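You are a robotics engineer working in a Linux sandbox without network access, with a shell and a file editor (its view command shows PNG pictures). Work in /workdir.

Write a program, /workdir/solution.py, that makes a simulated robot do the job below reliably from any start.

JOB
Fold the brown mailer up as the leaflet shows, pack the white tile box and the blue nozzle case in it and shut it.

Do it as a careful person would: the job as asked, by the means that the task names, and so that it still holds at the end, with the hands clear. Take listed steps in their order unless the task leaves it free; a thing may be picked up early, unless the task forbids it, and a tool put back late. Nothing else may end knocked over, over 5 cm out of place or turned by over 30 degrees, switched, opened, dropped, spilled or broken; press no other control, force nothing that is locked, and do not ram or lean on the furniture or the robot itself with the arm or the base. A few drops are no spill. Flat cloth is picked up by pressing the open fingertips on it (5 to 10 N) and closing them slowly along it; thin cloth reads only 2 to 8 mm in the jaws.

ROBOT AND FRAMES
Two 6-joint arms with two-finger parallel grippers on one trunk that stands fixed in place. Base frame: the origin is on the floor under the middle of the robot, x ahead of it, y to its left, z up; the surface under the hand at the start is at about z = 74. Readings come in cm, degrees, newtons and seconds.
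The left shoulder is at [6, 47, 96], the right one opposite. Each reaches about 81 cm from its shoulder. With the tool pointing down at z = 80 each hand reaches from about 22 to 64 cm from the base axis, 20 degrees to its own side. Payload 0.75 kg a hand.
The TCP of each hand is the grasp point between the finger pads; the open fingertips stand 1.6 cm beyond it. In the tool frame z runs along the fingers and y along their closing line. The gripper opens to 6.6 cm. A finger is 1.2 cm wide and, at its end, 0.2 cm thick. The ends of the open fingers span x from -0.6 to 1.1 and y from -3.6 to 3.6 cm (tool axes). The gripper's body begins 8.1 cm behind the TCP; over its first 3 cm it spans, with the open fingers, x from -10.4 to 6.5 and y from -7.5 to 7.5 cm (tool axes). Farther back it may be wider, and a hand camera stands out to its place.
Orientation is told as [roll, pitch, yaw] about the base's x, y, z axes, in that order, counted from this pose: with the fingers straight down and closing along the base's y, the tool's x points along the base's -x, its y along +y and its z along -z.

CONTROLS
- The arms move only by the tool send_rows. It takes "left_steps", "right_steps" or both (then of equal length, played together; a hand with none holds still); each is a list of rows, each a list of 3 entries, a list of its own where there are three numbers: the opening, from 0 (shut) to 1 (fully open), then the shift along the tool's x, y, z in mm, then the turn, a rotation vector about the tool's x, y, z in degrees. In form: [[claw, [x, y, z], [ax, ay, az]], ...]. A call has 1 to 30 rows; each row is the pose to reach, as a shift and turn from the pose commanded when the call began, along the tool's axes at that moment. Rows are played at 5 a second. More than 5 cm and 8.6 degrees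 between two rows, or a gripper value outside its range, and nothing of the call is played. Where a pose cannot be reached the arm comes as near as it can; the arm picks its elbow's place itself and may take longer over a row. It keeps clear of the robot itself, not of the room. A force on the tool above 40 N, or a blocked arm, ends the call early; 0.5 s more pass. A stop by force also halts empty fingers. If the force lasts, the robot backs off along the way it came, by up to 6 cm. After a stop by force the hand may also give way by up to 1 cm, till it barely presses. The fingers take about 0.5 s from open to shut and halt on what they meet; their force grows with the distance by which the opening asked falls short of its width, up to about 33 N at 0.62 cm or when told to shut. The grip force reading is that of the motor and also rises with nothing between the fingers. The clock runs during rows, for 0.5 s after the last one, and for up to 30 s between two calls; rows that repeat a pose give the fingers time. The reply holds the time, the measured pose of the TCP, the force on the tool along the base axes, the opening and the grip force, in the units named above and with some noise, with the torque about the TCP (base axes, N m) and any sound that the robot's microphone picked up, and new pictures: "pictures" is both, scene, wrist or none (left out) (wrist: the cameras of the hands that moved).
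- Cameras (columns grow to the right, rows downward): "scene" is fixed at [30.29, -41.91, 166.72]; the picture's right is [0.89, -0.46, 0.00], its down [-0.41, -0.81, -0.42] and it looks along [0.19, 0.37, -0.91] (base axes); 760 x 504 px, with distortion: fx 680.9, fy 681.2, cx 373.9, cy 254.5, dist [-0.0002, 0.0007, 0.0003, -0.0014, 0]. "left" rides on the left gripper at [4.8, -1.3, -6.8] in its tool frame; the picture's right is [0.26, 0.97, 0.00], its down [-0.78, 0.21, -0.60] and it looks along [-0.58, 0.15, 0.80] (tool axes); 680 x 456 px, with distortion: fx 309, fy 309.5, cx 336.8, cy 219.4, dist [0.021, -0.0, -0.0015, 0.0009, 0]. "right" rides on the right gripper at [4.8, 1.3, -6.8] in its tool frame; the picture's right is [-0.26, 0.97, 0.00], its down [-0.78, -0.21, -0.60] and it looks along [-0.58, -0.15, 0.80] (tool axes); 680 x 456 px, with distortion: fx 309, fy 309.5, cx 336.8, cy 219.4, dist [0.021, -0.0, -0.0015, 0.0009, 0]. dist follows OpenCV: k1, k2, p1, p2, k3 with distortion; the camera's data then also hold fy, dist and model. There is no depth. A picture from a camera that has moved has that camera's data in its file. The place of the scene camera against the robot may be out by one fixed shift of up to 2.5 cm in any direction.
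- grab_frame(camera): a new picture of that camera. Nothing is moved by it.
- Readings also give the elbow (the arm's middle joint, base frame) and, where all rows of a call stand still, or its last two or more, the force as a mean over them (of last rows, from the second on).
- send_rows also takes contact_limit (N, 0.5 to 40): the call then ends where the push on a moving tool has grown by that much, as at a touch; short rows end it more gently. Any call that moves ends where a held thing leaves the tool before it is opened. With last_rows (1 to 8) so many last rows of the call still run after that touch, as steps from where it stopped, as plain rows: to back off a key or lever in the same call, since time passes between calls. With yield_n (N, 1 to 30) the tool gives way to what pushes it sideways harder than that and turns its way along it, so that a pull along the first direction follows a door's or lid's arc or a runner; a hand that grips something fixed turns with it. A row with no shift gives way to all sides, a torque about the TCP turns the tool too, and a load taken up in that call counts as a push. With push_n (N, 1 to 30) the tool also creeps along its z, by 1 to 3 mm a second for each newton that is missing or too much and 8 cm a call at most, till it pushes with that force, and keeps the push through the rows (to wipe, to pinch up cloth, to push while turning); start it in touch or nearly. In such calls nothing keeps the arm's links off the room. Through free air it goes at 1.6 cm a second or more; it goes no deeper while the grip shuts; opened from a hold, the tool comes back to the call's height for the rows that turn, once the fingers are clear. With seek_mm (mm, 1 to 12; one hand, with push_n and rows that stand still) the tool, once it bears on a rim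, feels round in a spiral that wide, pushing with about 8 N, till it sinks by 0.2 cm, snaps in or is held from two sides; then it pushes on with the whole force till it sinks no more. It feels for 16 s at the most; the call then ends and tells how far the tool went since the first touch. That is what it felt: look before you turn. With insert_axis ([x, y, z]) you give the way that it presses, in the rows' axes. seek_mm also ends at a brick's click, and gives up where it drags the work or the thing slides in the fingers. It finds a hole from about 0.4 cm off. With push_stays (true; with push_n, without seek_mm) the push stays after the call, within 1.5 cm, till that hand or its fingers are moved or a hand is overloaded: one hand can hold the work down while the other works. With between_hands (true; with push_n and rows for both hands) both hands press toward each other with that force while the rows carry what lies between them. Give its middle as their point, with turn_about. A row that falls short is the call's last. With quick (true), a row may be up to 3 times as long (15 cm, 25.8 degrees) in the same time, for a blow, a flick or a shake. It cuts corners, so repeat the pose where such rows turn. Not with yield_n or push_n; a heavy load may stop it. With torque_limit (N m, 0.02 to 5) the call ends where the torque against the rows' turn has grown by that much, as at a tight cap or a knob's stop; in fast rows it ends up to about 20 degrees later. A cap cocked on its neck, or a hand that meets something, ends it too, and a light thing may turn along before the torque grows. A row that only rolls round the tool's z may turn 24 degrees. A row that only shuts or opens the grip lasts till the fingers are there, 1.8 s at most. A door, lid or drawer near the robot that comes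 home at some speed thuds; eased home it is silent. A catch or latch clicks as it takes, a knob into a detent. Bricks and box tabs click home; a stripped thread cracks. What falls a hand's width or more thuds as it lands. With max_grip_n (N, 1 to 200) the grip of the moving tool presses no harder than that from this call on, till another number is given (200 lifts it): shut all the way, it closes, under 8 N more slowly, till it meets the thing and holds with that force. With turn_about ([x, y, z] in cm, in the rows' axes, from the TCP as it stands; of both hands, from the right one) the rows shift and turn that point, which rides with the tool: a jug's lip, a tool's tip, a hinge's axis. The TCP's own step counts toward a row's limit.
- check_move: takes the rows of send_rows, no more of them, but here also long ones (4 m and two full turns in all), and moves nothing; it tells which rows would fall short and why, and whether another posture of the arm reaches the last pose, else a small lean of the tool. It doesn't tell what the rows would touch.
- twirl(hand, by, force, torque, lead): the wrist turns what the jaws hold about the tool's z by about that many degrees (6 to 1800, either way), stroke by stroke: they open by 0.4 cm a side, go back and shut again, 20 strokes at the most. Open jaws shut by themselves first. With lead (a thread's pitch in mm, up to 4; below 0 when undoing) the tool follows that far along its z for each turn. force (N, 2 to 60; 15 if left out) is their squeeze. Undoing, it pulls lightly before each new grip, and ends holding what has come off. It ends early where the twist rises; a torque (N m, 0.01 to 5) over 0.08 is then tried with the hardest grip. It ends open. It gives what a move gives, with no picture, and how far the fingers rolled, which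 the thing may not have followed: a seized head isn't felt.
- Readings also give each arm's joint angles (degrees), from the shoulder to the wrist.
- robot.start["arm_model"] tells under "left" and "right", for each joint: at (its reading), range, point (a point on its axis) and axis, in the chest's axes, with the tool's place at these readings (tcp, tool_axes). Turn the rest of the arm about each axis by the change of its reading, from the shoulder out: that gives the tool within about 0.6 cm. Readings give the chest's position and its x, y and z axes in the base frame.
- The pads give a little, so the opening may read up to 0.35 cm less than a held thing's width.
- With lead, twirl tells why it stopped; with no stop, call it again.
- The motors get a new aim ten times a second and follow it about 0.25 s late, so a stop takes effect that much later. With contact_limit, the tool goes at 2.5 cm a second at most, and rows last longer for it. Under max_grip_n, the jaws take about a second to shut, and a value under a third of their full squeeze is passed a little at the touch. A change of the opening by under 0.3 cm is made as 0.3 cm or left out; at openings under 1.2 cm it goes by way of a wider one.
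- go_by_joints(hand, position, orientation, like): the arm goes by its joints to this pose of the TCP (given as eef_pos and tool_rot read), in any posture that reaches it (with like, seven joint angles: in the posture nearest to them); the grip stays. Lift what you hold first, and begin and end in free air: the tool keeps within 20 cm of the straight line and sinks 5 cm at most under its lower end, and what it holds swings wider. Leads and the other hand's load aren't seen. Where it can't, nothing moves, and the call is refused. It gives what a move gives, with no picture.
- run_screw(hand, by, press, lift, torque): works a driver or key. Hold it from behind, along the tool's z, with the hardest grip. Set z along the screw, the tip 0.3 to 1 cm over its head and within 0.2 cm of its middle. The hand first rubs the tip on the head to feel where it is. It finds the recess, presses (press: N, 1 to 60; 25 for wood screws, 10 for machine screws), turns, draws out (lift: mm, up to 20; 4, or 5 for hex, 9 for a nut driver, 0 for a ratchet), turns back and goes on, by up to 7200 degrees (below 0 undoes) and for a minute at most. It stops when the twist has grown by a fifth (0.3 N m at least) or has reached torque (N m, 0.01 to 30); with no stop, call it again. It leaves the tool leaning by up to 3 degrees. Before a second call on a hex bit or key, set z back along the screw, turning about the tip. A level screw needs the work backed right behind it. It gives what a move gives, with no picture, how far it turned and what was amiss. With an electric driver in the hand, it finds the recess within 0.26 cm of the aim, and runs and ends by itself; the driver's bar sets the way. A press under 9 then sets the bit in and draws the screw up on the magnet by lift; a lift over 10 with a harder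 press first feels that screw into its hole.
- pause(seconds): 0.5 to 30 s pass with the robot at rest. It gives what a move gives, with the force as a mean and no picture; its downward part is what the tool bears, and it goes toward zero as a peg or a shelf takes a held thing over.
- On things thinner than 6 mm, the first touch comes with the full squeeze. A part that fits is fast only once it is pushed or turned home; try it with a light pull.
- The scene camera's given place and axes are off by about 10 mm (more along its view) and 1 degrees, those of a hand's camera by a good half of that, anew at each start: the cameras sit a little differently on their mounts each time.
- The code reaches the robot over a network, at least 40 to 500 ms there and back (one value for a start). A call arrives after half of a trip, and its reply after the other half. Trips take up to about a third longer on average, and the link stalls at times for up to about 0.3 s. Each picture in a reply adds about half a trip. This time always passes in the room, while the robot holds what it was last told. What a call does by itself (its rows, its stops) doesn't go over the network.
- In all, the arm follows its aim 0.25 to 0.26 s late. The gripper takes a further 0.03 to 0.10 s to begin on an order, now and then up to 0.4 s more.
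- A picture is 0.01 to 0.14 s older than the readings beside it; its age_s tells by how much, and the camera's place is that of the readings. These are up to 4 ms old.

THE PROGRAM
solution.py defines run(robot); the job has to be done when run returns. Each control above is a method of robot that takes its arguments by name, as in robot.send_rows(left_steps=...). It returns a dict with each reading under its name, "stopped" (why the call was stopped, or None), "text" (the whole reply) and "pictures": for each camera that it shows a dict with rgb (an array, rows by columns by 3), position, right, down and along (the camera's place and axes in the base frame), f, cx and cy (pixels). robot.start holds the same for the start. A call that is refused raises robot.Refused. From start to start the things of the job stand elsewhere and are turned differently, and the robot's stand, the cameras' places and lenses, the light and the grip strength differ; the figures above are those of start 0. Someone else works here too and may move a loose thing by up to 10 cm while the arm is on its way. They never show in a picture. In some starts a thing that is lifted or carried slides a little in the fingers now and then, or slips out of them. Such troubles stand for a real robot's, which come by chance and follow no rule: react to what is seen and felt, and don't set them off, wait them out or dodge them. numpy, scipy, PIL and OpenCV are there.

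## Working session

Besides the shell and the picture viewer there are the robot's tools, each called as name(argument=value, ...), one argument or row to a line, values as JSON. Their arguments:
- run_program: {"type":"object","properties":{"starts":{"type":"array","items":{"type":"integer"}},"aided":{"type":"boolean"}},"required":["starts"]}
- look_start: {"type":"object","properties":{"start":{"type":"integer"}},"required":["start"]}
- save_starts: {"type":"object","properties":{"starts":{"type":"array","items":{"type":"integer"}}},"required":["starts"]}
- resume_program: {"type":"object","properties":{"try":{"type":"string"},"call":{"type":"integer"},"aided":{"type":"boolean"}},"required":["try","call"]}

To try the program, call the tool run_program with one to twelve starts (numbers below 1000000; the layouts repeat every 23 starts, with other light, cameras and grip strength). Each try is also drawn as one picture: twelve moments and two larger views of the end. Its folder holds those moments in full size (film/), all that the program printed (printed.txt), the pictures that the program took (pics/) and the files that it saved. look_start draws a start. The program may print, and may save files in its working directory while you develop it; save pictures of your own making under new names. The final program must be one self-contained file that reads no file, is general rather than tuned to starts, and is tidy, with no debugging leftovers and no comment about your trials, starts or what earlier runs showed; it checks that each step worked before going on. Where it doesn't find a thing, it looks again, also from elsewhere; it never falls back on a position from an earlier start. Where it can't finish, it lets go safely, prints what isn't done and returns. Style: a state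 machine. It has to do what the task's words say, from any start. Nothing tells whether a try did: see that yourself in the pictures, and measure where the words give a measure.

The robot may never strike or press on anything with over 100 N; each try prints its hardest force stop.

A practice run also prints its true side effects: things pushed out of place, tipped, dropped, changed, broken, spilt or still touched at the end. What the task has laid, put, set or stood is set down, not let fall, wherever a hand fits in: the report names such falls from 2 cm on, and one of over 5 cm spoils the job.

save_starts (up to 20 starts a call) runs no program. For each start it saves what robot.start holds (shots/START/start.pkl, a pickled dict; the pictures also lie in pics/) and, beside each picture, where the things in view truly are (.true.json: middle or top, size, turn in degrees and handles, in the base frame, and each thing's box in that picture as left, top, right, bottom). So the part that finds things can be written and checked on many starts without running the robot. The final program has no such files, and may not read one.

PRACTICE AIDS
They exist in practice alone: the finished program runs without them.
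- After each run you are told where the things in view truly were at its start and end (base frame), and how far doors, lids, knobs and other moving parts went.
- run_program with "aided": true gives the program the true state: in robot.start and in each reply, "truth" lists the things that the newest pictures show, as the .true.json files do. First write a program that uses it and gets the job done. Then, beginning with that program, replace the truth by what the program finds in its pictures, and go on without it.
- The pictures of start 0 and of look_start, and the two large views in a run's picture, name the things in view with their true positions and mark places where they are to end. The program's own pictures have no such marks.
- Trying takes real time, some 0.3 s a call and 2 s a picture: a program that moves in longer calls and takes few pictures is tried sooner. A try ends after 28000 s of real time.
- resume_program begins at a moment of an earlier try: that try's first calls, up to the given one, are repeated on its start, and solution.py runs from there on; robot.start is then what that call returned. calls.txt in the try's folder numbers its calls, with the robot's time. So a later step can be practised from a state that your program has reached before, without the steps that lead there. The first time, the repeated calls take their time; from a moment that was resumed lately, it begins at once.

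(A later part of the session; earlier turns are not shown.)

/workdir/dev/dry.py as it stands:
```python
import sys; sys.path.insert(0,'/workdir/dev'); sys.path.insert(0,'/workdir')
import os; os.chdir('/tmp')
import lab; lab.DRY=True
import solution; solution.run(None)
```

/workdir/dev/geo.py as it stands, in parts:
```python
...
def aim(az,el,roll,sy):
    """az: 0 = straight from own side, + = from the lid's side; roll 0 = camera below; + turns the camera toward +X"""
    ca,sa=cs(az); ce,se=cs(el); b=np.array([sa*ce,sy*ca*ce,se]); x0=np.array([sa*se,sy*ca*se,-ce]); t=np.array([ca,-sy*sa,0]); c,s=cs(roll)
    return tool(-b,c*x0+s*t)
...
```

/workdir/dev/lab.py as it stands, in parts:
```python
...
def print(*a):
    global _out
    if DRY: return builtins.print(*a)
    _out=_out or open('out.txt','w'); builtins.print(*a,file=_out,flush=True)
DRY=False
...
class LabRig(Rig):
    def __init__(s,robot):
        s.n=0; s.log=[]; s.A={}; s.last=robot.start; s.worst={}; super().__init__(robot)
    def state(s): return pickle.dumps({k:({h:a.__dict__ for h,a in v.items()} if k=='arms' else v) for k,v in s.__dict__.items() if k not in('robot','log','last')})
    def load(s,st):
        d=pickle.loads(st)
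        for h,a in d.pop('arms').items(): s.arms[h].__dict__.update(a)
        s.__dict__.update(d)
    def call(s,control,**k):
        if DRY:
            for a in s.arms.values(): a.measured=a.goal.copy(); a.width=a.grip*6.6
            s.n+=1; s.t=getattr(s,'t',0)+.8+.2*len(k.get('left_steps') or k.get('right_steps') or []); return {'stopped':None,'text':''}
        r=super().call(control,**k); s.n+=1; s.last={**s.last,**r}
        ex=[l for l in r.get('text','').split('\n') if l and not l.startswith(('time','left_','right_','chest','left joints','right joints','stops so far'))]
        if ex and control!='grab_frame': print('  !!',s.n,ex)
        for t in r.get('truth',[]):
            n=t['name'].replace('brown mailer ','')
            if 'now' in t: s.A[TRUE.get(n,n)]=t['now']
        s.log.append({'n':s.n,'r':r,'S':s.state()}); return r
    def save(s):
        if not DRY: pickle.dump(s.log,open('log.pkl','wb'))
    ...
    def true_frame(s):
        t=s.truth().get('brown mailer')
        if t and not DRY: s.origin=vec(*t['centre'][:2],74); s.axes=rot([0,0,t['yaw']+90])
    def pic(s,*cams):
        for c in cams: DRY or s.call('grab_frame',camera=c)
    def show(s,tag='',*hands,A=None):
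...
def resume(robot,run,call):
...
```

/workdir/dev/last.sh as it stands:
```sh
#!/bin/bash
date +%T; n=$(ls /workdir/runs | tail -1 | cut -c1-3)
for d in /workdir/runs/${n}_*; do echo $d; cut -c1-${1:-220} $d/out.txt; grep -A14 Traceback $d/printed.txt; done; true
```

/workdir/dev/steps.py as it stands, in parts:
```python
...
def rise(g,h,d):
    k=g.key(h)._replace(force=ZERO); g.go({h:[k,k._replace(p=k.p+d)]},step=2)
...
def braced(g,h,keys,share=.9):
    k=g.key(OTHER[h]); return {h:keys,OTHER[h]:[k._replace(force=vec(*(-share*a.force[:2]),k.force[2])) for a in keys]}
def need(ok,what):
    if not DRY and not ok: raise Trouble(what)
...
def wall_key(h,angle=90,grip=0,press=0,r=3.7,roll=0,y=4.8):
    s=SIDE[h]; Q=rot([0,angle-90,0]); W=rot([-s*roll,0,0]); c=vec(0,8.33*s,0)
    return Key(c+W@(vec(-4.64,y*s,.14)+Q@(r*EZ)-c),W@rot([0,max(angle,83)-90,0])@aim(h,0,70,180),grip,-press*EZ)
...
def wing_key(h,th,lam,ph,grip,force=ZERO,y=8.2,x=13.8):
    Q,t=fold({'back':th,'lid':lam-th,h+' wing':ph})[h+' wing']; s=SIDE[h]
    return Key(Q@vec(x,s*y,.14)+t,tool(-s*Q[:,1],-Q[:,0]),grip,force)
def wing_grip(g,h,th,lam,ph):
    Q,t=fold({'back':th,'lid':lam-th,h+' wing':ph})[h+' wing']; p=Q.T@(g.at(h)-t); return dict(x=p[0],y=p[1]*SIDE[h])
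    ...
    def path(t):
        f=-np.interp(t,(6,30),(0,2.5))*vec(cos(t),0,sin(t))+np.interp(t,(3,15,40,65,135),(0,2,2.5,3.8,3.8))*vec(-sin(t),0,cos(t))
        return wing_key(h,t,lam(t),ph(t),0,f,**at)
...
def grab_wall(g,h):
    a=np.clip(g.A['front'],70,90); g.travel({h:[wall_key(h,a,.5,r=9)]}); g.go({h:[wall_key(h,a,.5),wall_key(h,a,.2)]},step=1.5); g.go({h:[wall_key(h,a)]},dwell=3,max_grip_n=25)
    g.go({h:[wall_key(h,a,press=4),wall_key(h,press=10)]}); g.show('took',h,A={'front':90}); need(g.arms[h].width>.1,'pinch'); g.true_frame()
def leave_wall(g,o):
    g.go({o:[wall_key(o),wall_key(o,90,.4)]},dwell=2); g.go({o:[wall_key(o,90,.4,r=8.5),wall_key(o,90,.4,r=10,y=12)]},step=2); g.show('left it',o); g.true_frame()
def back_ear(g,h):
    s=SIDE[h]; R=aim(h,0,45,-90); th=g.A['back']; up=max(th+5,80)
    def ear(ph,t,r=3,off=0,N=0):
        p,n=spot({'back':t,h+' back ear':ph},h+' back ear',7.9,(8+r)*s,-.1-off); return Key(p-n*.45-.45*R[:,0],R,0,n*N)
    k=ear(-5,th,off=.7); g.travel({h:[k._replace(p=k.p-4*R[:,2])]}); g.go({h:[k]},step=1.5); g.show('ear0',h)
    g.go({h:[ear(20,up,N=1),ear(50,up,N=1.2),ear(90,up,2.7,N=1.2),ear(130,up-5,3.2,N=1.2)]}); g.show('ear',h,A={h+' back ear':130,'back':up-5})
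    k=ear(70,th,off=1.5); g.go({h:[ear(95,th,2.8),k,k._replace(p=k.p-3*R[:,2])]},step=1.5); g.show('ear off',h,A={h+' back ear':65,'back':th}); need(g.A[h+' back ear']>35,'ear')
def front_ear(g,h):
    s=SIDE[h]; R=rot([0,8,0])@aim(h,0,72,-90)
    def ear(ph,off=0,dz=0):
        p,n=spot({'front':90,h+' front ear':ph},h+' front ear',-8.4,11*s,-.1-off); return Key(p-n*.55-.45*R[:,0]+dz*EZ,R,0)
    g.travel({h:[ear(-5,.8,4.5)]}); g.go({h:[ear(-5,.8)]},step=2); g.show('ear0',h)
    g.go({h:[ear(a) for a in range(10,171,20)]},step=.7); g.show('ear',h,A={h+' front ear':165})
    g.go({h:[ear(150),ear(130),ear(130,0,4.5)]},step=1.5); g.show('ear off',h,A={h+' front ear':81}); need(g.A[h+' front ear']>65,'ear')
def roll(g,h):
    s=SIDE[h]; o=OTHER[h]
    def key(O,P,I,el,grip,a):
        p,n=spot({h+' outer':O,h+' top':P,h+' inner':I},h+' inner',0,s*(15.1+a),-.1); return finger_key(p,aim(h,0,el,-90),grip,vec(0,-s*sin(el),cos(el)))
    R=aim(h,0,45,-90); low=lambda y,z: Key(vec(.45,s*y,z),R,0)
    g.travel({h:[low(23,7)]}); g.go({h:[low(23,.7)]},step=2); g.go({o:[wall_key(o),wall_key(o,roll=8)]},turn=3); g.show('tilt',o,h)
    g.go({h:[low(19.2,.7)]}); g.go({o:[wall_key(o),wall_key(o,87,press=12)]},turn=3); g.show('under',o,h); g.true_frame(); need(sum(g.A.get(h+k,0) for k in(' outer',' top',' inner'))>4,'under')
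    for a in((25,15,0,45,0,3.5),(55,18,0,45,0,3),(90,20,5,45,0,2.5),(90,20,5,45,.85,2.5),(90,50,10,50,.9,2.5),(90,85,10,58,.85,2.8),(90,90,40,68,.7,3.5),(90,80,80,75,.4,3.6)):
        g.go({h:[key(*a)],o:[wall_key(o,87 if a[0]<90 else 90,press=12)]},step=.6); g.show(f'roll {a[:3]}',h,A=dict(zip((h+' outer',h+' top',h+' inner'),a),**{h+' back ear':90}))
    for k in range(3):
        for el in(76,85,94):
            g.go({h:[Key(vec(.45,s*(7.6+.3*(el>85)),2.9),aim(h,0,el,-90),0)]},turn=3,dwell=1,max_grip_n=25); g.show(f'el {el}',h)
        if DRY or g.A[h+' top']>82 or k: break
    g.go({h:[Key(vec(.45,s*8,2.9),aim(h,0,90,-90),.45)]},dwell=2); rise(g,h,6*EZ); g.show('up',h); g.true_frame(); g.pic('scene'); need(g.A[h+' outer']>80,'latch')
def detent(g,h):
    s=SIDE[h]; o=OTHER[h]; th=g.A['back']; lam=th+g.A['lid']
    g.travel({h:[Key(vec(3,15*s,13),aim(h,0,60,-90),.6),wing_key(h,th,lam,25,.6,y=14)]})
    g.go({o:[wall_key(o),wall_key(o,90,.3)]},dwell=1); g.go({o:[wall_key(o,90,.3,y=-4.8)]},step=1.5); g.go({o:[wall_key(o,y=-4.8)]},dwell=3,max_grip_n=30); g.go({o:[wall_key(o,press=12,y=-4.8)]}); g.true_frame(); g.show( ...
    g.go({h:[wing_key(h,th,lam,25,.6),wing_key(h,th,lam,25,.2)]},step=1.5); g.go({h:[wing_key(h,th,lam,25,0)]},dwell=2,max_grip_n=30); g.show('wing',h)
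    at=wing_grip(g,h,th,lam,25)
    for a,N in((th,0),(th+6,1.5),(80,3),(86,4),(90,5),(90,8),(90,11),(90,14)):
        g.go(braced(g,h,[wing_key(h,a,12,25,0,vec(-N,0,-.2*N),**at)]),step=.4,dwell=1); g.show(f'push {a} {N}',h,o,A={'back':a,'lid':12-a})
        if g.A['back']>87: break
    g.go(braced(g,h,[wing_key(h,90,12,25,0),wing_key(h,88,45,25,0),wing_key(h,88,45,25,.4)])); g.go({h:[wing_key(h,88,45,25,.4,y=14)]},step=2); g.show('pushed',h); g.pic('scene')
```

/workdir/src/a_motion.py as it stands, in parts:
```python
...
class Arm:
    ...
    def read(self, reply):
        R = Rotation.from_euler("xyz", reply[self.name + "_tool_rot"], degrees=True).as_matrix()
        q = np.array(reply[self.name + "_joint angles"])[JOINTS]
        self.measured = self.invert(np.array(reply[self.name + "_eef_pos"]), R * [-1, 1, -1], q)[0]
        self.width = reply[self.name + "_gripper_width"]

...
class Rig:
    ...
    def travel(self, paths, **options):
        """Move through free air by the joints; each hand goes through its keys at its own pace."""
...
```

```bash
cd /workdir; dev/last.sh 200
```

```text
12:19:33
/workdir/runs/038_start11
#23 over t=59.7 |r[-2.1 -4.5  3. ] d[0.2 0.3 0. ] F[-8 -2 14] w0.23 |box[36.1, -0.1] 2 F=131 B=5 lW=10
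#24 back t=63.0 |r[-5.9 -4.8  3.7] d[-0.1  0.   0.1] F[ 6  9 -7] w2.34 |box[36.1, -0.4] 1 t2 F=67 B=2 lW=3
#27 held t=69.2 |r[-1.7  1.6  0.2] d[ 0.1  0.1 -0. ] F[ 4  7 19] w0.0 |box[36.1, -0.5] 1 F=67 B=4 lW=8
#29 wing t=73.4 |l[15.4  9.4  1.8] d[1.7 1.4 0.5] F[8 2 3] w0.2 |box[36.0, -0.6] 0 F=67 lW=35
{'x': np.float64(15.518261343559745), 'y': np.float64(9.71441474876684)}
#30 follow 18 0.0 t=75.8 |l[14.5  9.4  4.4] d[-0.   0.2 -0.4] F[ 14  -5 -13] w0.2 |box[36.0, -0.6] 1 F=67 B=14 lW=36
#31 follow 35 0.4 t=77.7 |l[13.   9.5  6.8] d[-0.2  0.2 -0.3] F[15 -4 -9] w0.2 |box[36.0, -0.6] 1 F=67 B=30 lW=33
#32 follow 50 0.6 t=79.4 |l[11.6  9.6  8.4] d[-0.2  0.2 -0.2] F[15 -3 -8] w0.2 |box[36.0, -0.6] 1 F=67 B=45 L=-7 lW=31
#33 follow 65 0.5 t=80.9 |l[10.3  9.6  9.3] d[-0.1  0.2 -0.1] F[17 -4 -7] w0.2 |box[36.0, -0.6] 1 F=67 B=58 L=-15 lW=31
#34 follow 82 0.4 t=82.7 |l[ 8.5  9.6 10.1] d[-0.1  0.2  0.1] F[16 -2 -3] w0.2 |box[36.0, -0.6] 1 F=67 B=75 L=-30 lW=29
#35 follow 99 0.2 t=84.4 |l[ 6.6  9.7 10.3] d[-0.1  0.3  0.3] F[12  0  2] w0.2 |box[36.0, -0.6] 1 F=67 B=92 L=-45 lW=27
#36 follow 115 0.1 t=86.0 |l[ 4.9  9.8 10. ] d[-0.1  0.3  0.4] F[7 3 9] w0.2 |box[36.0, -0.6] 1 F=67 B=108 L=-61 lW=26
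#37 follow 130 0.2 t=87.5 |l[3.  9.8 8.2] d[-0.5  0.4 -0.6] F[ 0  7 13] w0.2 |box[36.0, -0.6] 1 F=67 B=135 L=-94 lW=24
#40 let go t=92.7 |l[ 7.8 13.2 10.3] d[ 0.  -0.1  0.3] F[ 7 -6 -9] w2.69 |box[36.0, -0.6] 0 F=67 B=65 L=-44 lW=17
#45 took t=102.4 |r[-5.1 -4.5  4. ] d[-0.4  0.3  0.2] F[-5 -3 14] w0.23 |box[35.8, -0.5] -1 F=89 B=62 L=-44? lW=17
#47 ear0 t=106.1 |l[ 8.3 10.8  2.4] d[ 0.2 -0.   0.1] F[-7  4  5] w0.0 |box[35.8, -0.5] -1 F=89 B=62 L=-44 lW=17
#48 ear t=110.1 |l[3.6 6.4 4.2] d[ 0.5 -0.1  0.2] F[-6  6  5] w0.0 |box[35.7, -0.4] 0 lBE=123 F=90 B=54 L=-45 lW=17
#49 ear off t=112.2 |l[ 4.7 13.1  6.1] d[-0.1 -0.1 -0. ] F[ 9 -6 -8] w0.0 |box[35.7, -0.4] 0 lBE=63 F=90 B=54 L=-45? lW=17
#51 ear0 t=115.7 |l[-6.1 10.9  3.6] d[-0.1  0.1 -0.2] F[ 2 -2  4] w0.0 |box[35.7, -0.4] 0 lBE=63 F=90 B=54 L=-45? lW=17?
#52 ear t=120.5 |l[-2.2  5.5  3.8] d[ 0.7  0.3 -0. ] F[ 6 -4  0] w0.0 |box[35.9, -0.6] -1 lFE=155 lBE=63 F=90 B=54 L=-45? lW=17?
#53 ear off t=122.5 |l[-1.   6.8  8.3] d[ 0.4  0.2 -0. ] F[ 1 -1 -7] w0.0 |box[35.9, -0.6] -1 lFE=81 lBE=63 F=90 B=54 L=-45? lW=17
#56 tilt t=128.0 |r[-4.7 -5.1  4.7] d[-0.   0.3  0.4] F[ 6  9 -4] w0.23 |l[ 1.  22.9  0.7] d[ 0.6 -0.1 -0. ] F[-5  2  4] w0.0 |box[35.8, -0.6] -1 t6 rO=3 rP=2 lFE=80 lBE=63 F=88 B=54 L=-45? lW=17?
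#58 under t=132.1 |r[-4.8 -5.   4. ] d[ 0.  -0.2  0.2] F[6 8 8] w0.23 |l[ 1.  19.5  0.8] d[0.6 0.3 0.1] F[-6  4  6] w0.0 |box[36.0, -0.9] -1 lO=8 lP=7 lI=7 lFE=80 lBE=63 F=85 B=54 L=-45? lW=17?
#59 roll (25, 15, 0) t=134.8 |l[ 0.9 17.3  5.5] d[0.5 0.1 0.2] F[ 2  1 -7] w0.0 |box[35.9, -1.3] -1 lO=26 lP=12 lI=11 lFE=80 lBE=62 F=85 B=54 L=-45? lW=17?
#60 roll (55, 18, 0) t=137.6 |l[ 0.8 13.3  8.7] d[0.3 0.2 0.1] F[ 0  1 -9] w0.0 |box[35.8, -1.3] -1 lO=54 lP=8 lI=7 lFE=82 lBE=64 F=85 B=54 L=-45? lW=17
#61 roll (90, 20, 5) t=140.5 |l[0.7 7.4 9.2] d[ 0.3  0.2 -0.1] F[-8  6  4] w0.0 |box[35.8, -1.3] -1 lO=90 lP=8 lI=6 lFE=90 lBE=90 F=90 B=54 L=-45? lW=17
#62 roll (90, 20, 5) t=142.4 |l[0.6 9.4 7.2] d[ 0.2  0.2 -0. ] F[1 0 4] w5.66 |box[35.8, -1.3] -1 lO=90 lP=8 lI=6 lFE=90 lBE=90 F=90 B=54 L=-45? lW=17
#63 roll (90, 50, 10) t=144.0 |l[1.  8.3 6.5] d[0.5 0.3 0.3] F[-7  8  4] w5.93 |box[35.8, -1.3] -1 lO=90 lP=33 lI=12 lFE=90 lBE=90 F=90 B=54 L=-45? lW=17
#64 roll (90, 85, 10) t=145.6 |l[1.  7.5 5.2] d[0.5 0.3 0.4] F[-7  7  5] w5.66 |box[35.8, -1.3] -1 lO=90 lP=75 lI=11 lFE=90 lBE=90 F=90 B=54 L=-45? lW=17
#65 roll (90, 90, 40) t=147.1 |l[0.9 6.8 3.7] d[ 0.5 -0.1  0.4] F[-7  7  5] w4.68 |box[35.8, -1.3] -1 lO=90 lP=89 lI=36 lFE=90 lBE=89 F=90 B=54 L=-45? lW=17
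#66 roll (90, 80, 80) t=148.4 |l[0.8 7.3 3.2] d[ 0.3 -0.2  0.5] F[-6  6  4] w2.65 |box[35.8, -1.3] -1 lO=89 lP=90 lI=65 lFE=89 lBE=89 F=90 B=54 L=-45? lW=17
#67 el 76 t=149.8 |l[0.5 7.3 3.1] d[ 0.1 -0.3  0.2] F[-4  3  2] w1.72 |box[35.7, -1.2] 0 lO=89 lP=90 lI=75 lFE=89 lBE=89 F=90 B=55 L=-45? lW=17
#68 el 85 t=151.5 |l[0.6 7.4 3.3] d[ 0.1 -0.2  0.4] F[-8  9  5] w1.68 |box[35.7, -1.2] 0 lO=89 lP=90 lI=75 lFE=89 lBE=89 F=90 B=55 L=-45? lW=17
#69 el 94 t=153.4 |l[0.6 7.4 3.4] d[ 0.1 -0.5  0.5] F[-8  9  6] w1.72 |box[35.7, -1.2] 0 lO=89 lP=88 lI=76 lFE=89 lBE=89 F=91 B=55 L=-45? lW=17
#71 up t=156.6 |l[0.5 7.8 8.7] d[ 0.1 -0.2 -0.2] F[ 1 -1 -7] w2.92 |box[35.7, -1.2] 0 lO=54 lP=54 lI=44 lFE=86 lBE=64 F=90 B=55 L=-45? lW=17
TROUBLE latch
```

```bash
cd /workdir; grep -il click runs/*/out.txt runs/*/printed.txt 2>/dev/null; for f in $(grep -il click runs/*/out.txt); do echo $f; grep -i -B4 -A3 click $f | cut -c1-220 | head -30; done | head -80
```

```text
runs/032_start11/out.txt
runs/032_start11/out.txt
#92 el 80 t=217.6 |r[ 0.1 -7.7  3.2] d[-0.4 -0.1  0.3] F[6 6 3] w1.21 |box[38.4, 6.9] 10 B=41 rBE=89 F=89 lFE=-11 rP=72 rI=102 rO=89 rFE=89
#93 el 70 t=219.5 |r[ 0.1 -7.6  3.4] d[-0.4 -0.   0.5] F[8 8 5] w1.52 |box[38.4, 6.9] 10 B=41 rBE=89 F=89 lFE=-10 rP=49 rI=120 rO=90 rFE=89
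#94 el 80 t=221.4 |r[ 0.1 -7.8  3.2] d[-0.3 -0.2  0.3] F[-17 -17  10] w1.01 |box[38.4, 6.9] 10 B=41 rBE=89 F=89 lFE=-11 rP=71 rI=109 rO=90 rFE=89
  !! 95 ['heard: click']
#95 el 90 t=223.4 |r[ 0.2 -7.9  3.1] d[-0.3  0.   0.2] F[-17 -18   4] w0.86 |box[38.4, 6.9] 10 B=41 rBE=90 F=89 lFE=-11 rP=84 rI=96 rO=90 rFE=90
#96 el 97 t=225.1 |r[ 0.4 -7.8  3. ] d[-0.   0.1  0.1] F[-19 -22   6] w0.94 |box[38.5, 7.0] 11 B=41 rBE=90 F=89 lFE=-9 rP=93 rI=88 rO=90 rFE=90
#98 down t=227.5 |r[ 0.5 -7.8  2.9] d[0.  0.1 0.8] F[ 8  8 17] w0.94 |box[38.5, 7.0] 11 B=41 rBE=90 F=89 lFE=-9 rP=93 rI=87 rO=90 rFE=90
```

```bash
cd /workdir; python3 - <<'E'
s=open('dev/steps.py').read()
a=s.index("    for k in range(3):\n        for el in(76,85,94)"); b=s.index("def detent")
s=s[:a]+'''    latch(g,h)
def latch(g,h):
    s=SIDE[h]; n=g.clicks; key=lambda el,grip=0: Key(vec(.45,s*(7.6+.3*(el>85)),2.9),aim(h,0,el,-90),grip)
    def to(el,grip=0): g.go({h:[key(el,grip)]},turn=3,dwell=1,max_grip_n=25); g.show(f'el {el}',h)
    to(88)
    for k in range(3):
        if g.clicks>n: break
        if g.arms[h].width<1.15: to(88,.3); to(78,.33); to(78)
        else: to(80); to(72)
        to(84); to(93)
        if DRY: break
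    g.go({h:[Key(vec(.45,s*8,2.9),aim(h,0,90,-90),.45)]},dwell=2); rise(g,h,6*EZ); g.show('up',h); g.true_frame(); g.pic('scene'); need(g.A[h+' outer']>80,'latch')
'''+s[b:]
open('dev/steps.py','w').write(s)
s=open('dev/lab.py').read()
s=s.replace("s.n=0; s.log=[]","s.n=0; s.clicks=0; s.log=[]").replace("        if ex and control","        s.clicks+='click' in r.get('text','')\n        if ex and control")
open('dev/lab.py','w').write(s)
E
cat > solution.py <<'E'
import sys; sys.path.insert(0,'/workdir/dev')
from steps import *
def run(robot):
    g=resume(robot,'038_start11',66); g.true_frame()
    try: body(g)
    except Trouble as e: print('TROUBLE',e); g.pic('scene')
    finally: g.save()
def body(g):
    latch(g,'left')
    leave_wall(g,'right'); grab_wall(g,'left'); back_ear(g,'right'); front_ear(g,'right'); roll(g,'right')
    detent(g,'right')
E
python3 dev/dry.py 2>&1 | tail -1 | cut -c1-210; grep -n "" runs/038_start11/calls.txt | sed -n '60,72p' | cut -c1-150
```

```text
pushed t=106 apart=7.4 | r [  5.  -13.4  10.4] q[  26   30  131  129   58 -125] 
60:60 137.6 s send_rows
61:61 140.5 s send_rows
62:62 142.4 s send_rows
63:63 144.0 s send_rows
64:64 145.6 s send_rows
65:65 147.1 s send_rows
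66:66 148.4 s send_rows
67:67 149.8 s send_rows
68:68 151.5 s send_rows
69:69 153.4 s send_rows
70:70 154.9 s send_rows
71:71 156.6 s send_rows
72:72 157.1 s grab_frame
```

resume_program(
  try="038_start11",
  call=66,
  aided=true,
)

```text
start 11: the program ran to its end; ended at 177 s after 15 calls; force stops 0; side effects: lab mailer left roll is still touched; picture: runs/039_start11/film.png
truly, at the start (base frame, cm): brown mailer middle [32.0, 5.1, 74.1], turned -94.0 degrees; white tile box middle [40.5, 28.8, 74.8], turned -66.0 degrees; brown mailer inside top [32.4, 5.1, 74.3], turned -94.0 degrees; blue nozzle case middle [42.2, -24.0, 74.9], turned -121.0 degrees; brown mailer right inner wall middle [30.8, -13.0, 74.1], turned to -0.0 degrees (shut 90.0, open 0.0); brown mailer right wall top middle [31.0, -9.7, 74.1], turned to -0.0 degrees (shut 90.0, open 0.0); brown mailer left inner wall middle [33.2, 23.1, 74.1], turned to -0.0 degrees (shut 90.0, open 0.0); brown mailer right outer wall middle [31.2, -6.3, 74.1], turned to -0.0 degrees (shut 90.0, open 0.0); brown mailer right back ear middle [38.9, -5.4, 74.1], turned to 0.0 degrees (shut 90.0, open 0.0); brown mailer left wall top middle [33.0, 19.8, 74.1], turned to -0.0 degrees (shut 90.0, open 0.0); brown mailer left back ear middle [40.2, 14.6, 74.1], turned to 0.0 degrees (shut 90.0, open 0.0); brown mailer left outer wall middle [32.8, 16.5, 74.1], turned to -0.0 degrees (shut 90.0, open 0.0); brown mailer right front ear middle [23.8, -4.4, 74.1], turned to -0.0 degrees (shut 90.0, open 0.0); brown mailer left lid wing middle [47.8, 13.5, 74.1], turned to 0.0 degrees (shut 90.0, open 0.0); brown mailer right lid wing middle [46.5, -5.3, 74.1], turned to 0.0 degrees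 (shut 90.0, open 0.0); brown mailer back wall middle [39.7, 4.6, 74.1], turned to -0.0 degrees (shut 90.0, open 0.0)
truly, at the end (base frame, cm): brown mailer middle [32.5, -5.6, 74.2], turned -85.0 degrees; white tile box middle [40.5, 28.8, 74.8], turned -66.0 degrees; brown mailer inside top [32.9, -5.6, 74.3], turned -85.0 degrees; blue nozzle case middle [42.5, -24.3, 74.9], turned -117.0 degrees; brown mailer left wall top middle [31.8, 2.4, 80.3], turned to 82.4 degrees (shut 90.0, open 0.0); brown mailer left outer wall middle [31.7, 2.7, 77.2], turned to 89.5 degrees (shut 90.0, open 0.0); brown mailer left inner wall middle [31.8, 2.0, 77.4], turned to 96.8 degrees (shut 90.0, open 0.0); brown mailer left back ear middle [36.4, 2.8, 77.7], turned to 89.1 degrees (shut 90.0, open 0.0); brown mailer right front ear middle [28.8, -16.0, 77.1], turned to 0.1 degrees (shut 90.0, open 0.0); brown mailer front wall middle [27.9, -6.0, 77.2], turned to 90.3 degrees (shut 90.0, open 0.0); brown mailer back wall middle [38.9, -5.0, 76.7], turned to 54.7 degrees (shut 90.0, open 0.0); brown mailer right outer wall middle [33.5, -17.0, 74.2], turned to 0.1 degrees (shut 90.0, open 0.0); brown mailer left lid wing middle [44.0, 4.8, 80.5], turned to 17.2 degrees (shut 90.0, open 0.0); brown mailer right back ear middle [39.7, -15.0, 76.5], turned to -1.4 degrees (shut 90.0, open 0.0); brown mailer right wall top middle [33.8, -20.3, 74.2], turned to 0.8 degrees (shut 90.0, open 0.0); brown mailer right inner wall middle [34.1, -23.6, 74.3], turned to 0.1 degrees (shut 90.0, open 0.0)
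truly, parts that move: brown mailer right inner wall turns from 90 (shut) to 0 (open) degrees: -0 at the start, -0 to 0.2 on the way, 0.1 at the end; brown mailer right wall top turns from 90 (shut) to 0 (open) degrees: -0 at the start, -0 to 2.4 on the way, 0.8 at the end; brown mailer left inner wall turns from 90 (shut) to 0 (open) degrees: -0 at the start, -0 to 120.7 on the way, 96.8 at the end; brown mailer right outer wall turns from 90 (shut) to 0 (open) degrees: -0 at the start, -0 to 3.4 on the way, 0.1 at the end; brown mailer right back ear turns from 90 (shut) to 0 (open) degrees: 0 at the start, -1.4 to 1.4 on the way, -1.4 at the end; brown mailer left wall top turns from 90 (shut) to 0 (open) degrees: -0 at the start, -0 to 90.5 on the way, 82.4 at the end; brown mailer left back ear turns from 90 (shut) to 0 (open) degrees: 0 at the start, -1.4 to 122.8 on the way, 89.1 at the end; brown mailer left outer wall turns from 90 (shut) to 0 (open) degrees: -0 at the start, -0 to 90.4 on the way, 89.5 at the end
```

```bash
cd /workdir; dev/last.sh 200
```

```text
12:29:00
/workdir/runs/039_start11
#67 el 88 t=150.6 |l[0.9 7.7 3.3] d[ 0.4 -0.2  0.4] F[-6  9  3] w1.68 |box[35.8, -1.3] -1 lO=89 lP=90 lI=74 lFE=89 lBE=90 F=90 B=55 L=-45? lW=17
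#68 el 80 t=152.8 |l[0.9 7.9 3.3] d[0.5 0.3 0.4] F[ 7 -6  4] w1.05 |box[35.8, -1.3] -1 lO=90 lP=68 lI=111 lFE=89 lBE=89 F=90 B=55 L=-45? lW=17
#69 el 72 t=154.6 |l[0.9 7.8 3.5] d[0.4 0.2 0.6] F[ 9 -7  2] w1.4 |box[35.8, -1.3] -1 lO=90 lP=50 lI=121 lFE=90 lBE=90 F=90 B=55 L=-45? lW=17
#70 el 84 t=157.1 |l[0.9 8.  3.3] d[0.5 0.4 0.4] F[-6  8 12] w0.9 |box[35.8, -1.3] 0 lO=90 lP=72 lI=108 lFE=90 lBE=90 F=90 B=55 L=-45? lW=17
  !! 71 ['heard: click']
#71 el 93 t=159.0 |l[0.9 8.1 3.3] d[0.5 0.2 0.4] F[-9 13  7] w0.86 |box[35.8, -1.3] -1 lO=90 lP=82 lI=98 lFE=90 lBE=90 F=90 B=55 L=-45? lW=17
#73 up t=162.3 |l[0.8 8.1 8.8] d[ 0.3  0.1 -0.1] F[ 1 -1 -6] w2.96 |box[35.8, -1.3] 0 lO=90 lP=81 lI=98 lFE=89 lBE=89 F=90 B=55 L=-45? lW=17
#76 left it t=167.4 |r[ -4.5 -11.7  10.3] d[0.1 0.3 0.2] F[ 8  8 -4] w2.61 |box[34.6, -1.4] -5 t23 lO=90 lP=81 lI=98 lFE=89? lBE=89? F=90 B=55 L=-45 lW=17
#80 took t=176.5 |l[-3.1  4.1  6.2] d[ 1.6 -0.7  2.4] F[ 0  1 37] w0.04 |box[32.5, -5.6] 5 lO=90 lP=82 lI=98 lFE=89? lBE=89? F=90 B=55 L=-45 lW=17
TROUBLE pinch
```

View /workdir/runs/039_start11/film.png

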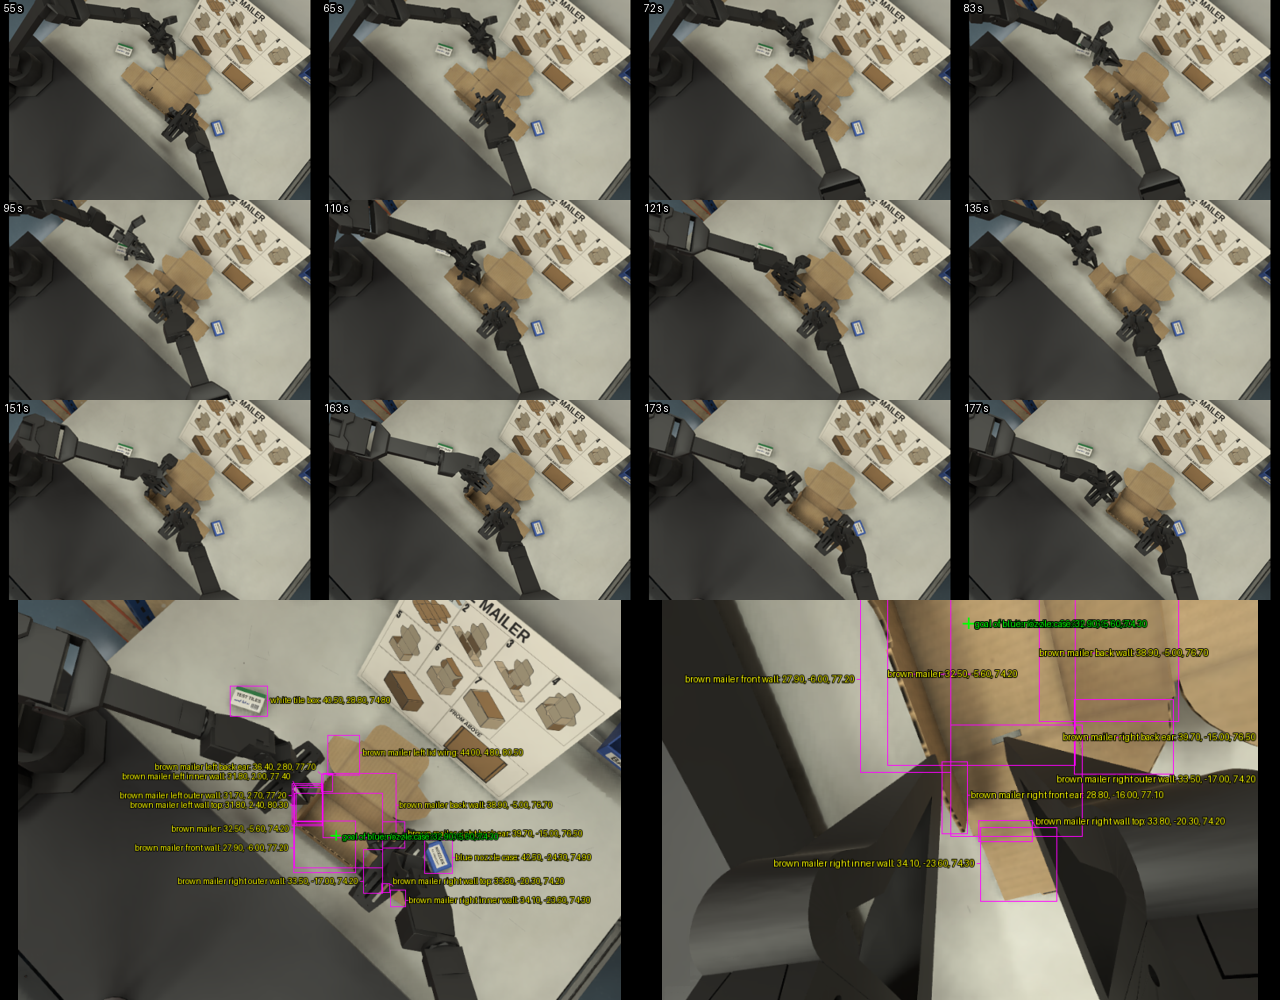

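```bash
cd /workdir; python3 - <<'E'
import pickle
L=pickle.load(open('runs/039_start11/log.pkl','rb'))
for l in L:
    if l['n'] in(73,74,75,76,77,78):
        T={t['name'].replace('brown mailer',''):t for t in l['r'].get('truth',[])}
        print(l['n'],l['r'].get('time'),{k:(T[k]['centre'],T[k].get('tilt')) for k in('',' front wall',' back wall',' lid',' tuck flap',' left wall top',' right inner wall') if k in T}, l['r'].get('right_gripper_width'))
E
```

```text
73 162.3 {'': ([35.8, -1.3, 74.1], 0), ' front wall': ([31.2, -1.2, 77.2], None), ' back wall': ([42.3, -1.3, 76.7], None), ' left wall top': ([35.9, 6.8, 80.3], None)} 0.23
74 None {'': ([35.8, -1.3, 74.1], 0), ' front wall': ([31.2, -1.2, 77.2], None), ' back wall': ([42.3, -1.3, 76.7], None), ' lid': ([48.4, -1.4, 79.9], None), ' left wall top': ([35.9, 6.8, 80.3], None), ' right inner wall': ([35.7, -19.3, 74.4], None)} None
75 165.0 {'': ([35.8, -1.4, 75.2], 13), ' front wall': ([31.9, -1.4, 79.1], None), ' back wall': ([42.6, -1.3, 76.2], None), ' lid': ([49.3, -1.3, 78.0], None), ' left wall top': ([37.1, 6.7, 81.2], None), ' right inner wall': ([35.9, -19.4, 75.4], None)} 2.61
76 167.4 {'': ([34.6, -1.4, 75.9], 23), ' front wall': ([31.5, -1.1, 80.5], None), ' back wall': ([41.5, -2.0, 75.8], None), ' lid': ([48.4, -2.5, 76.4], None), ' left wall top': ([37.6, 6.4, 81.6], None), ' right inner wall': ([33.2, -19.4, 76.1], None)} 2.61
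77 170.7 {'': ([32.2, -4.8, 75.9], 22), ' front wall': ([29.1, -5.3, 80.5], None), ' back wall': ([39.0, -3.5, 75.8], None), ' lid': ([45.8, -2.2, 76.5], None), ' left wall top': ([33.0, 3.6, 81.6], None), ' right inner wall': ([35.6, -22.5, 76.1], None)} 2.61
78 173.2 {'': ([32.9, -5.5, 74.1], 0), ' front wall': ([28.3, -6.0, 77.2], None), ' back wall': ([39.3, -5.0, 76.7], None), ' lid': ([45.4, -4.4, 79.9], None), ' left wall top': ([32.2, 2.4, 80.3], None), ' right inner wall': ([34.5, -23.6, 74.2], None)} 2.61
```

```bash
cd /workdir; python3 - <<'E'
s=open('dev/steps.py').read()
a=s.index("def detent")
s=s[:a]+'''def detent(g,h):
    s=SIDE[h]; o=OTHER[h]; th=g.A['back']; lam=th+g.A['lid']; w=g.A[h+' wing']+5
    g.travel({h:[Key(vec(3,15*s,13),aim(h,0,60,-90),.6),wing_key(h,th,lam,w,.6,y=14,x=14.5)]})
    g.go({h:[wing_key(h,th,lam,w,.6,x=14.5),wing_key(h,th,lam,w,.2,x=14.5)]},step=1.5); g.go({h:[wing_key(h,th,lam,w,0,x=14.5)]},dwell=2,max_grip_n=30); g.show('wing',h)
    at=wing_grip(g,h,th,lam,w); g.go({o:[wall_key(o,press=15)]})
    for a,N in((th+6,1),(70,2),(76,2.5),(82,3),(88,3.5),(92,4),(92,6),(92,8),(92,11)):
        g.go(braced(g,h,[wing_key(h,a,20,w,0,vec(-N,0,-.2*N),**at)]),step=.4,dwell=1); g.show(f'push {a} {N}',h,o,A={'back':a,'lid':20-a})
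        if g.A['back']>88: break
    g.go(braced(g,h,[wing_key(h,90,20,w,0,**at),wing_key(h,88,45,w,0,**at),wing_key(h,88,45,w,.4,**at)])); g.go({h:[wing_key(h,88,45,w,.4,y=14)]},step=2); g.show('pushed',h); g.pic('scene'); g.true_frame(); need(g.A['back']>78,'detent')
'''
open('dev/steps.py','w').write(s)
E
cat > solution.py <<'E'
import sys; sys.path.insert(0,'/workdir/dev')
from steps import *
def run(robot):
    g=resume(robot,'039_start11',73); g.true_frame()
    try: body(g)
    except Trouble as e: print('TROUBLE',e); g.pic('scene')
    finally: g.save()
def body(g):
    detent(g,'left')
    grab_wall(g,'left'); leave_wall(g,'right'); back_ear(g,'right'); front_ear(g,'right'); roll(g,'right')
E
python3 dev/dry.py 2>&1 | cut -c1-150 | head -14
```

```text
wing t=6 apart=16.8 | l [11.8  8.1  6.1] q[ 25  47  94 104  54 -62] tip+/lW=-0.3 tip-/lW=-0.1 f+/lW=-0.6 f-/lW=0.1
push 60.6 1 t=9 apart=16.4 | l [11.   8.1  7.1] q[ 27  44 100 111  53 -77] tip+/lW=-0.3 tip-/lW=-0.1 f+/lW=-0.6 f-/lW=0.1 | r [-4.6 -4.8  3.8] q[ 54  
push 70 2 t=11 apart=15.8 | l [10.1  8.1  7.5] q[ 27  43 102 112  53 -78] tip+/lW=-0.3 tip-/lW=-0.1 f+/lW=-0.6 f-/lW=0.1 | r [-4.6 -4.8  3.8] q[ 54  3
push 76 2.5 t=12 apart=15.3 | l [9.5 8.1 7.7] q[ 28  42 104 113  52 -79] tip+/lW=-0.3 tip-/lW=-0.1 f+/lW=-0.6 f-/lW=0.1 | r [-4.6 -4.8  3.8] q[ 54  30
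push 82 3 t=14 apart=14.8 | l [8.9 8.1 7.8] q[ 28  41 105 114  52 -80] tip+/lW=-0.3 tip-/lW=-0.1 f+/lW=-0.6 f-/lW=0.1 | r [-4.6 -4.8  3.8] q[ 54  30 1
push 88 3.5 t=15 apart=14.4 | l [8.2 8.1 7.9] q[ 28  40 107 115  53 -81] tip+/lW=-0.3 tip-/lW=-0.1 f+/lW=-0.6 f-/lW=0.1 | r [-4.6 -4.8  3.8] q[ 54  30
push 92 4 t=16 apart=14.1 | l [7.8 8.1 7.9] q[ 29  40 108 115  53 -82] tip+/lW=-0.3 tip-/lW=-0.1 f+/lW=-0.6 f-/lW=0.1 | r [-4.6 -4.8  3.8] q[ 54  30 1
pushed t=20 apart=15.7 | l [ 5.2 13.5 10.2] q[  26   33  125  129   60 -121] 
took t=31 apart=3.1 | l [-4.6  4.8  3.8] q[ 54  32  99  24  33 127] tip+/F=-0.1 tip-/F=-0.1 f+/F=-0.1 f+/lP=0.4 f+/lI=0.4 f-/F=-0.1 f-/lP=0.4 f-/lI=0.
left it t=35 apart=11.8 | r [ -4.6 -12.   10.1] q[ 47  14 116  22  35 119] 
ear0 t=40 apart=15.0 | r [  6.6 -10.9   3.5] q[ 29  36 106  76  38 -37] f+/rW=0.3 f-/rBE=0.6
ear t=43 apart=9.8 | r [ 2.1 -6.5  3.3] q[ 38  35 110  85  32 -39] tip+/rBE=0.1 tip-/rBE=0.2 f+/rBE=0.2 f-/rBE=0.6
ear off t=45 apart=16.9 | r [  2.9 -13.2   5.4] q[ 29  28 117  80  37 -42] 
ear0 t=48 apart=8.3 | r [ -6.  -10.9   3.8] q[ 48  26 113  30  35  23] tip+/rFE=0.6 f+/rFE=0.3 f-/rFE=0.5
```

resume_program(
  try="039_start11",
  call=73,
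  aided=true,
)

```text
start 11: the program ran to its end; ended at 276 s after 54 calls; force stops 0; side effects: lab mailer front is still touched; picture: runs/040_start11/film.png
truly, at the start (base frame, cm): brown mailer middle [32.0, 5.1, 74.1], turned -94.0 degrees; white tile box middle [40.5, 28.8, 74.8], turned -66.0 degrees; brown mailer inside top [32.4, 5.1, 74.3], turned -94.0 degrees; blue nozzle case middle [42.2, -24.0, 74.9], turned -121.0 degrees; brown mailer right inner wall middle [30.8, -13.0, 74.1], turned to -0.0 degrees (shut 90.0, open 0.0); brown mailer right wall top middle [31.0, -9.7, 74.1], turned to -0.0 degrees (shut 90.0, open 0.0); brown mailer left inner wall middle [33.2, 23.1, 74.1], turned to -0.0 degrees (shut 90.0, open 0.0); brown mailer right outer wall middle [31.2, -6.3, 74.1], turned to -0.0 degrees (shut 90.0, open 0.0); brown mailer right back ear middle [38.9, -5.4, 74.1], turned to 0.0 degrees (shut 90.0, open 0.0); brown mailer left wall top middle [33.0, 19.8, 74.1], turned to -0.0 degrees (shut 90.0, open 0.0); brown mailer left back ear middle [40.2, 14.6, 74.1], turned to 0.0 degrees (shut 90.0, open 0.0); brown mailer left outer wall middle [32.8, 16.5, 74.1], turned to -0.0 degrees (shut 90.0, open 0.0); brown mailer right front ear middle [23.8, -4.4, 74.1], turned to -0.0 degrees (shut 90.0, open 0.0); brown mailer left lid wing middle [47.8, 13.5, 74.1], turned to 0.0 degrees (shut 90.0, open 0.0); brown mailer right lid wing middle [46.5, -5.3, 74.1], turned to 0.0 degrees (shut 90.0, open 0.0); brown mailer back wall middle [39.7, 4.6, 74.1], turned to -0.0 degrees (shut 90.0, open 0.0)
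truly, at the end (base frame, cm): brown mailer middle [35.9, -1.2, 74.2], turned -87.0 degrees; white tile box middle [40.5, 28.8, 74.8], turned -66.0 degrees; brown mailer inside top [36.3, -1.1, 74.3], turned -87.0 degrees; blue nozzle case middle [42.6, -24.3, 74.9], turned -123.0 degrees; brown mailer right wall top middle [36.3, -9.2, 80.3], turned to 87.2 degrees (shut 90.0, open 0.0); brown mailer left wall top middle [35.4, 6.8, 80.4], turned to 77.8 degrees (shut 90.0, open 0.0); brown mailer left inner wall middle [35.5, 6.5, 77.5], turned to 101.4 degrees (shut 90.0, open 0.0); brown mailer front wall middle [31.2, -1.4, 77.2], turned to 89.6 degrees (shut 90.0, open 0.0); brown mailer left outer wall middle [35.4, 7.2, 77.3], turned to 89.7 degrees (shut 90.0, open 0.0); brown mailer right inner wall middle [36.3, -8.8, 77.3], turned to 92.1 degrees (shut 90.0, open 0.0); brown mailer right lid wing middle [44.1, -10.1, 83.6], turned to 1.2 degrees (shut 90.0, open 0.0); brown mailer right outer wall middle [36.4, -9.5, 77.3], turned to 89.5 degrees (shut 90.0, open 0.0); brown mailer right back ear middle [39.0, -9.0, 77.1], turned to 89.4 degrees (shut 90.0, open 0.0); brown mailer left back ear middle [38.1, 7.0, 77.1], turned to 89.4 degrees (shut 90.0, open 0.0); brown mailer right front ear middle [33.7, -9.3, 77.1], turned to 89.4 degrees (shut 90.0, open 0.0); brown mailer back wall middle [40.6, -0.9, 77.3], turned to 89.1 degrees (shut 90.0, open 0.0)
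truly, parts that move: brown mailer right inner wall turns from 90 (shut) to 0 (open) degrees: -0 at the start, -0 to 114.2 on the way, 92.1 at the end; brown mailer right wall top turns from 90 (shut) to 0 (open) degrees: -0 at the start, -0 to 99.6 on the way, 87.2 at the end; brown mailer left inner wall turns from 90 (shut) to 0 (open) degrees: -0 at the start, -0 to 120.7 on the way, 101.4 at the end; brown mailer right outer wall turns from 90 (shut) to 0 (open) degrees: -0 at the start, -0 to 90.4 on the way, 89.5 at the end; brown mailer right back ear turns from 90 (shut) to 0 (open) degrees: 0 at the start, -1.4 to 141.7 on the way, 89.4 at the end; brown mailer left wall top turns from 90 (shut) to 0 (open) degrees: -0 at the start, -0 to 90.5 on the way, 77.8 at the end; brown mailer left back ear turns from 90 (shut) to 0 (open) degrees: 0 at the start, 0 to 90 on the way, 89.4 at the end; brown mailer left outer wall turns from 90 (shut) to 0 (open) degrees: -0 at the start, -0 to 90.4 on the way, 89.7 at the end
```

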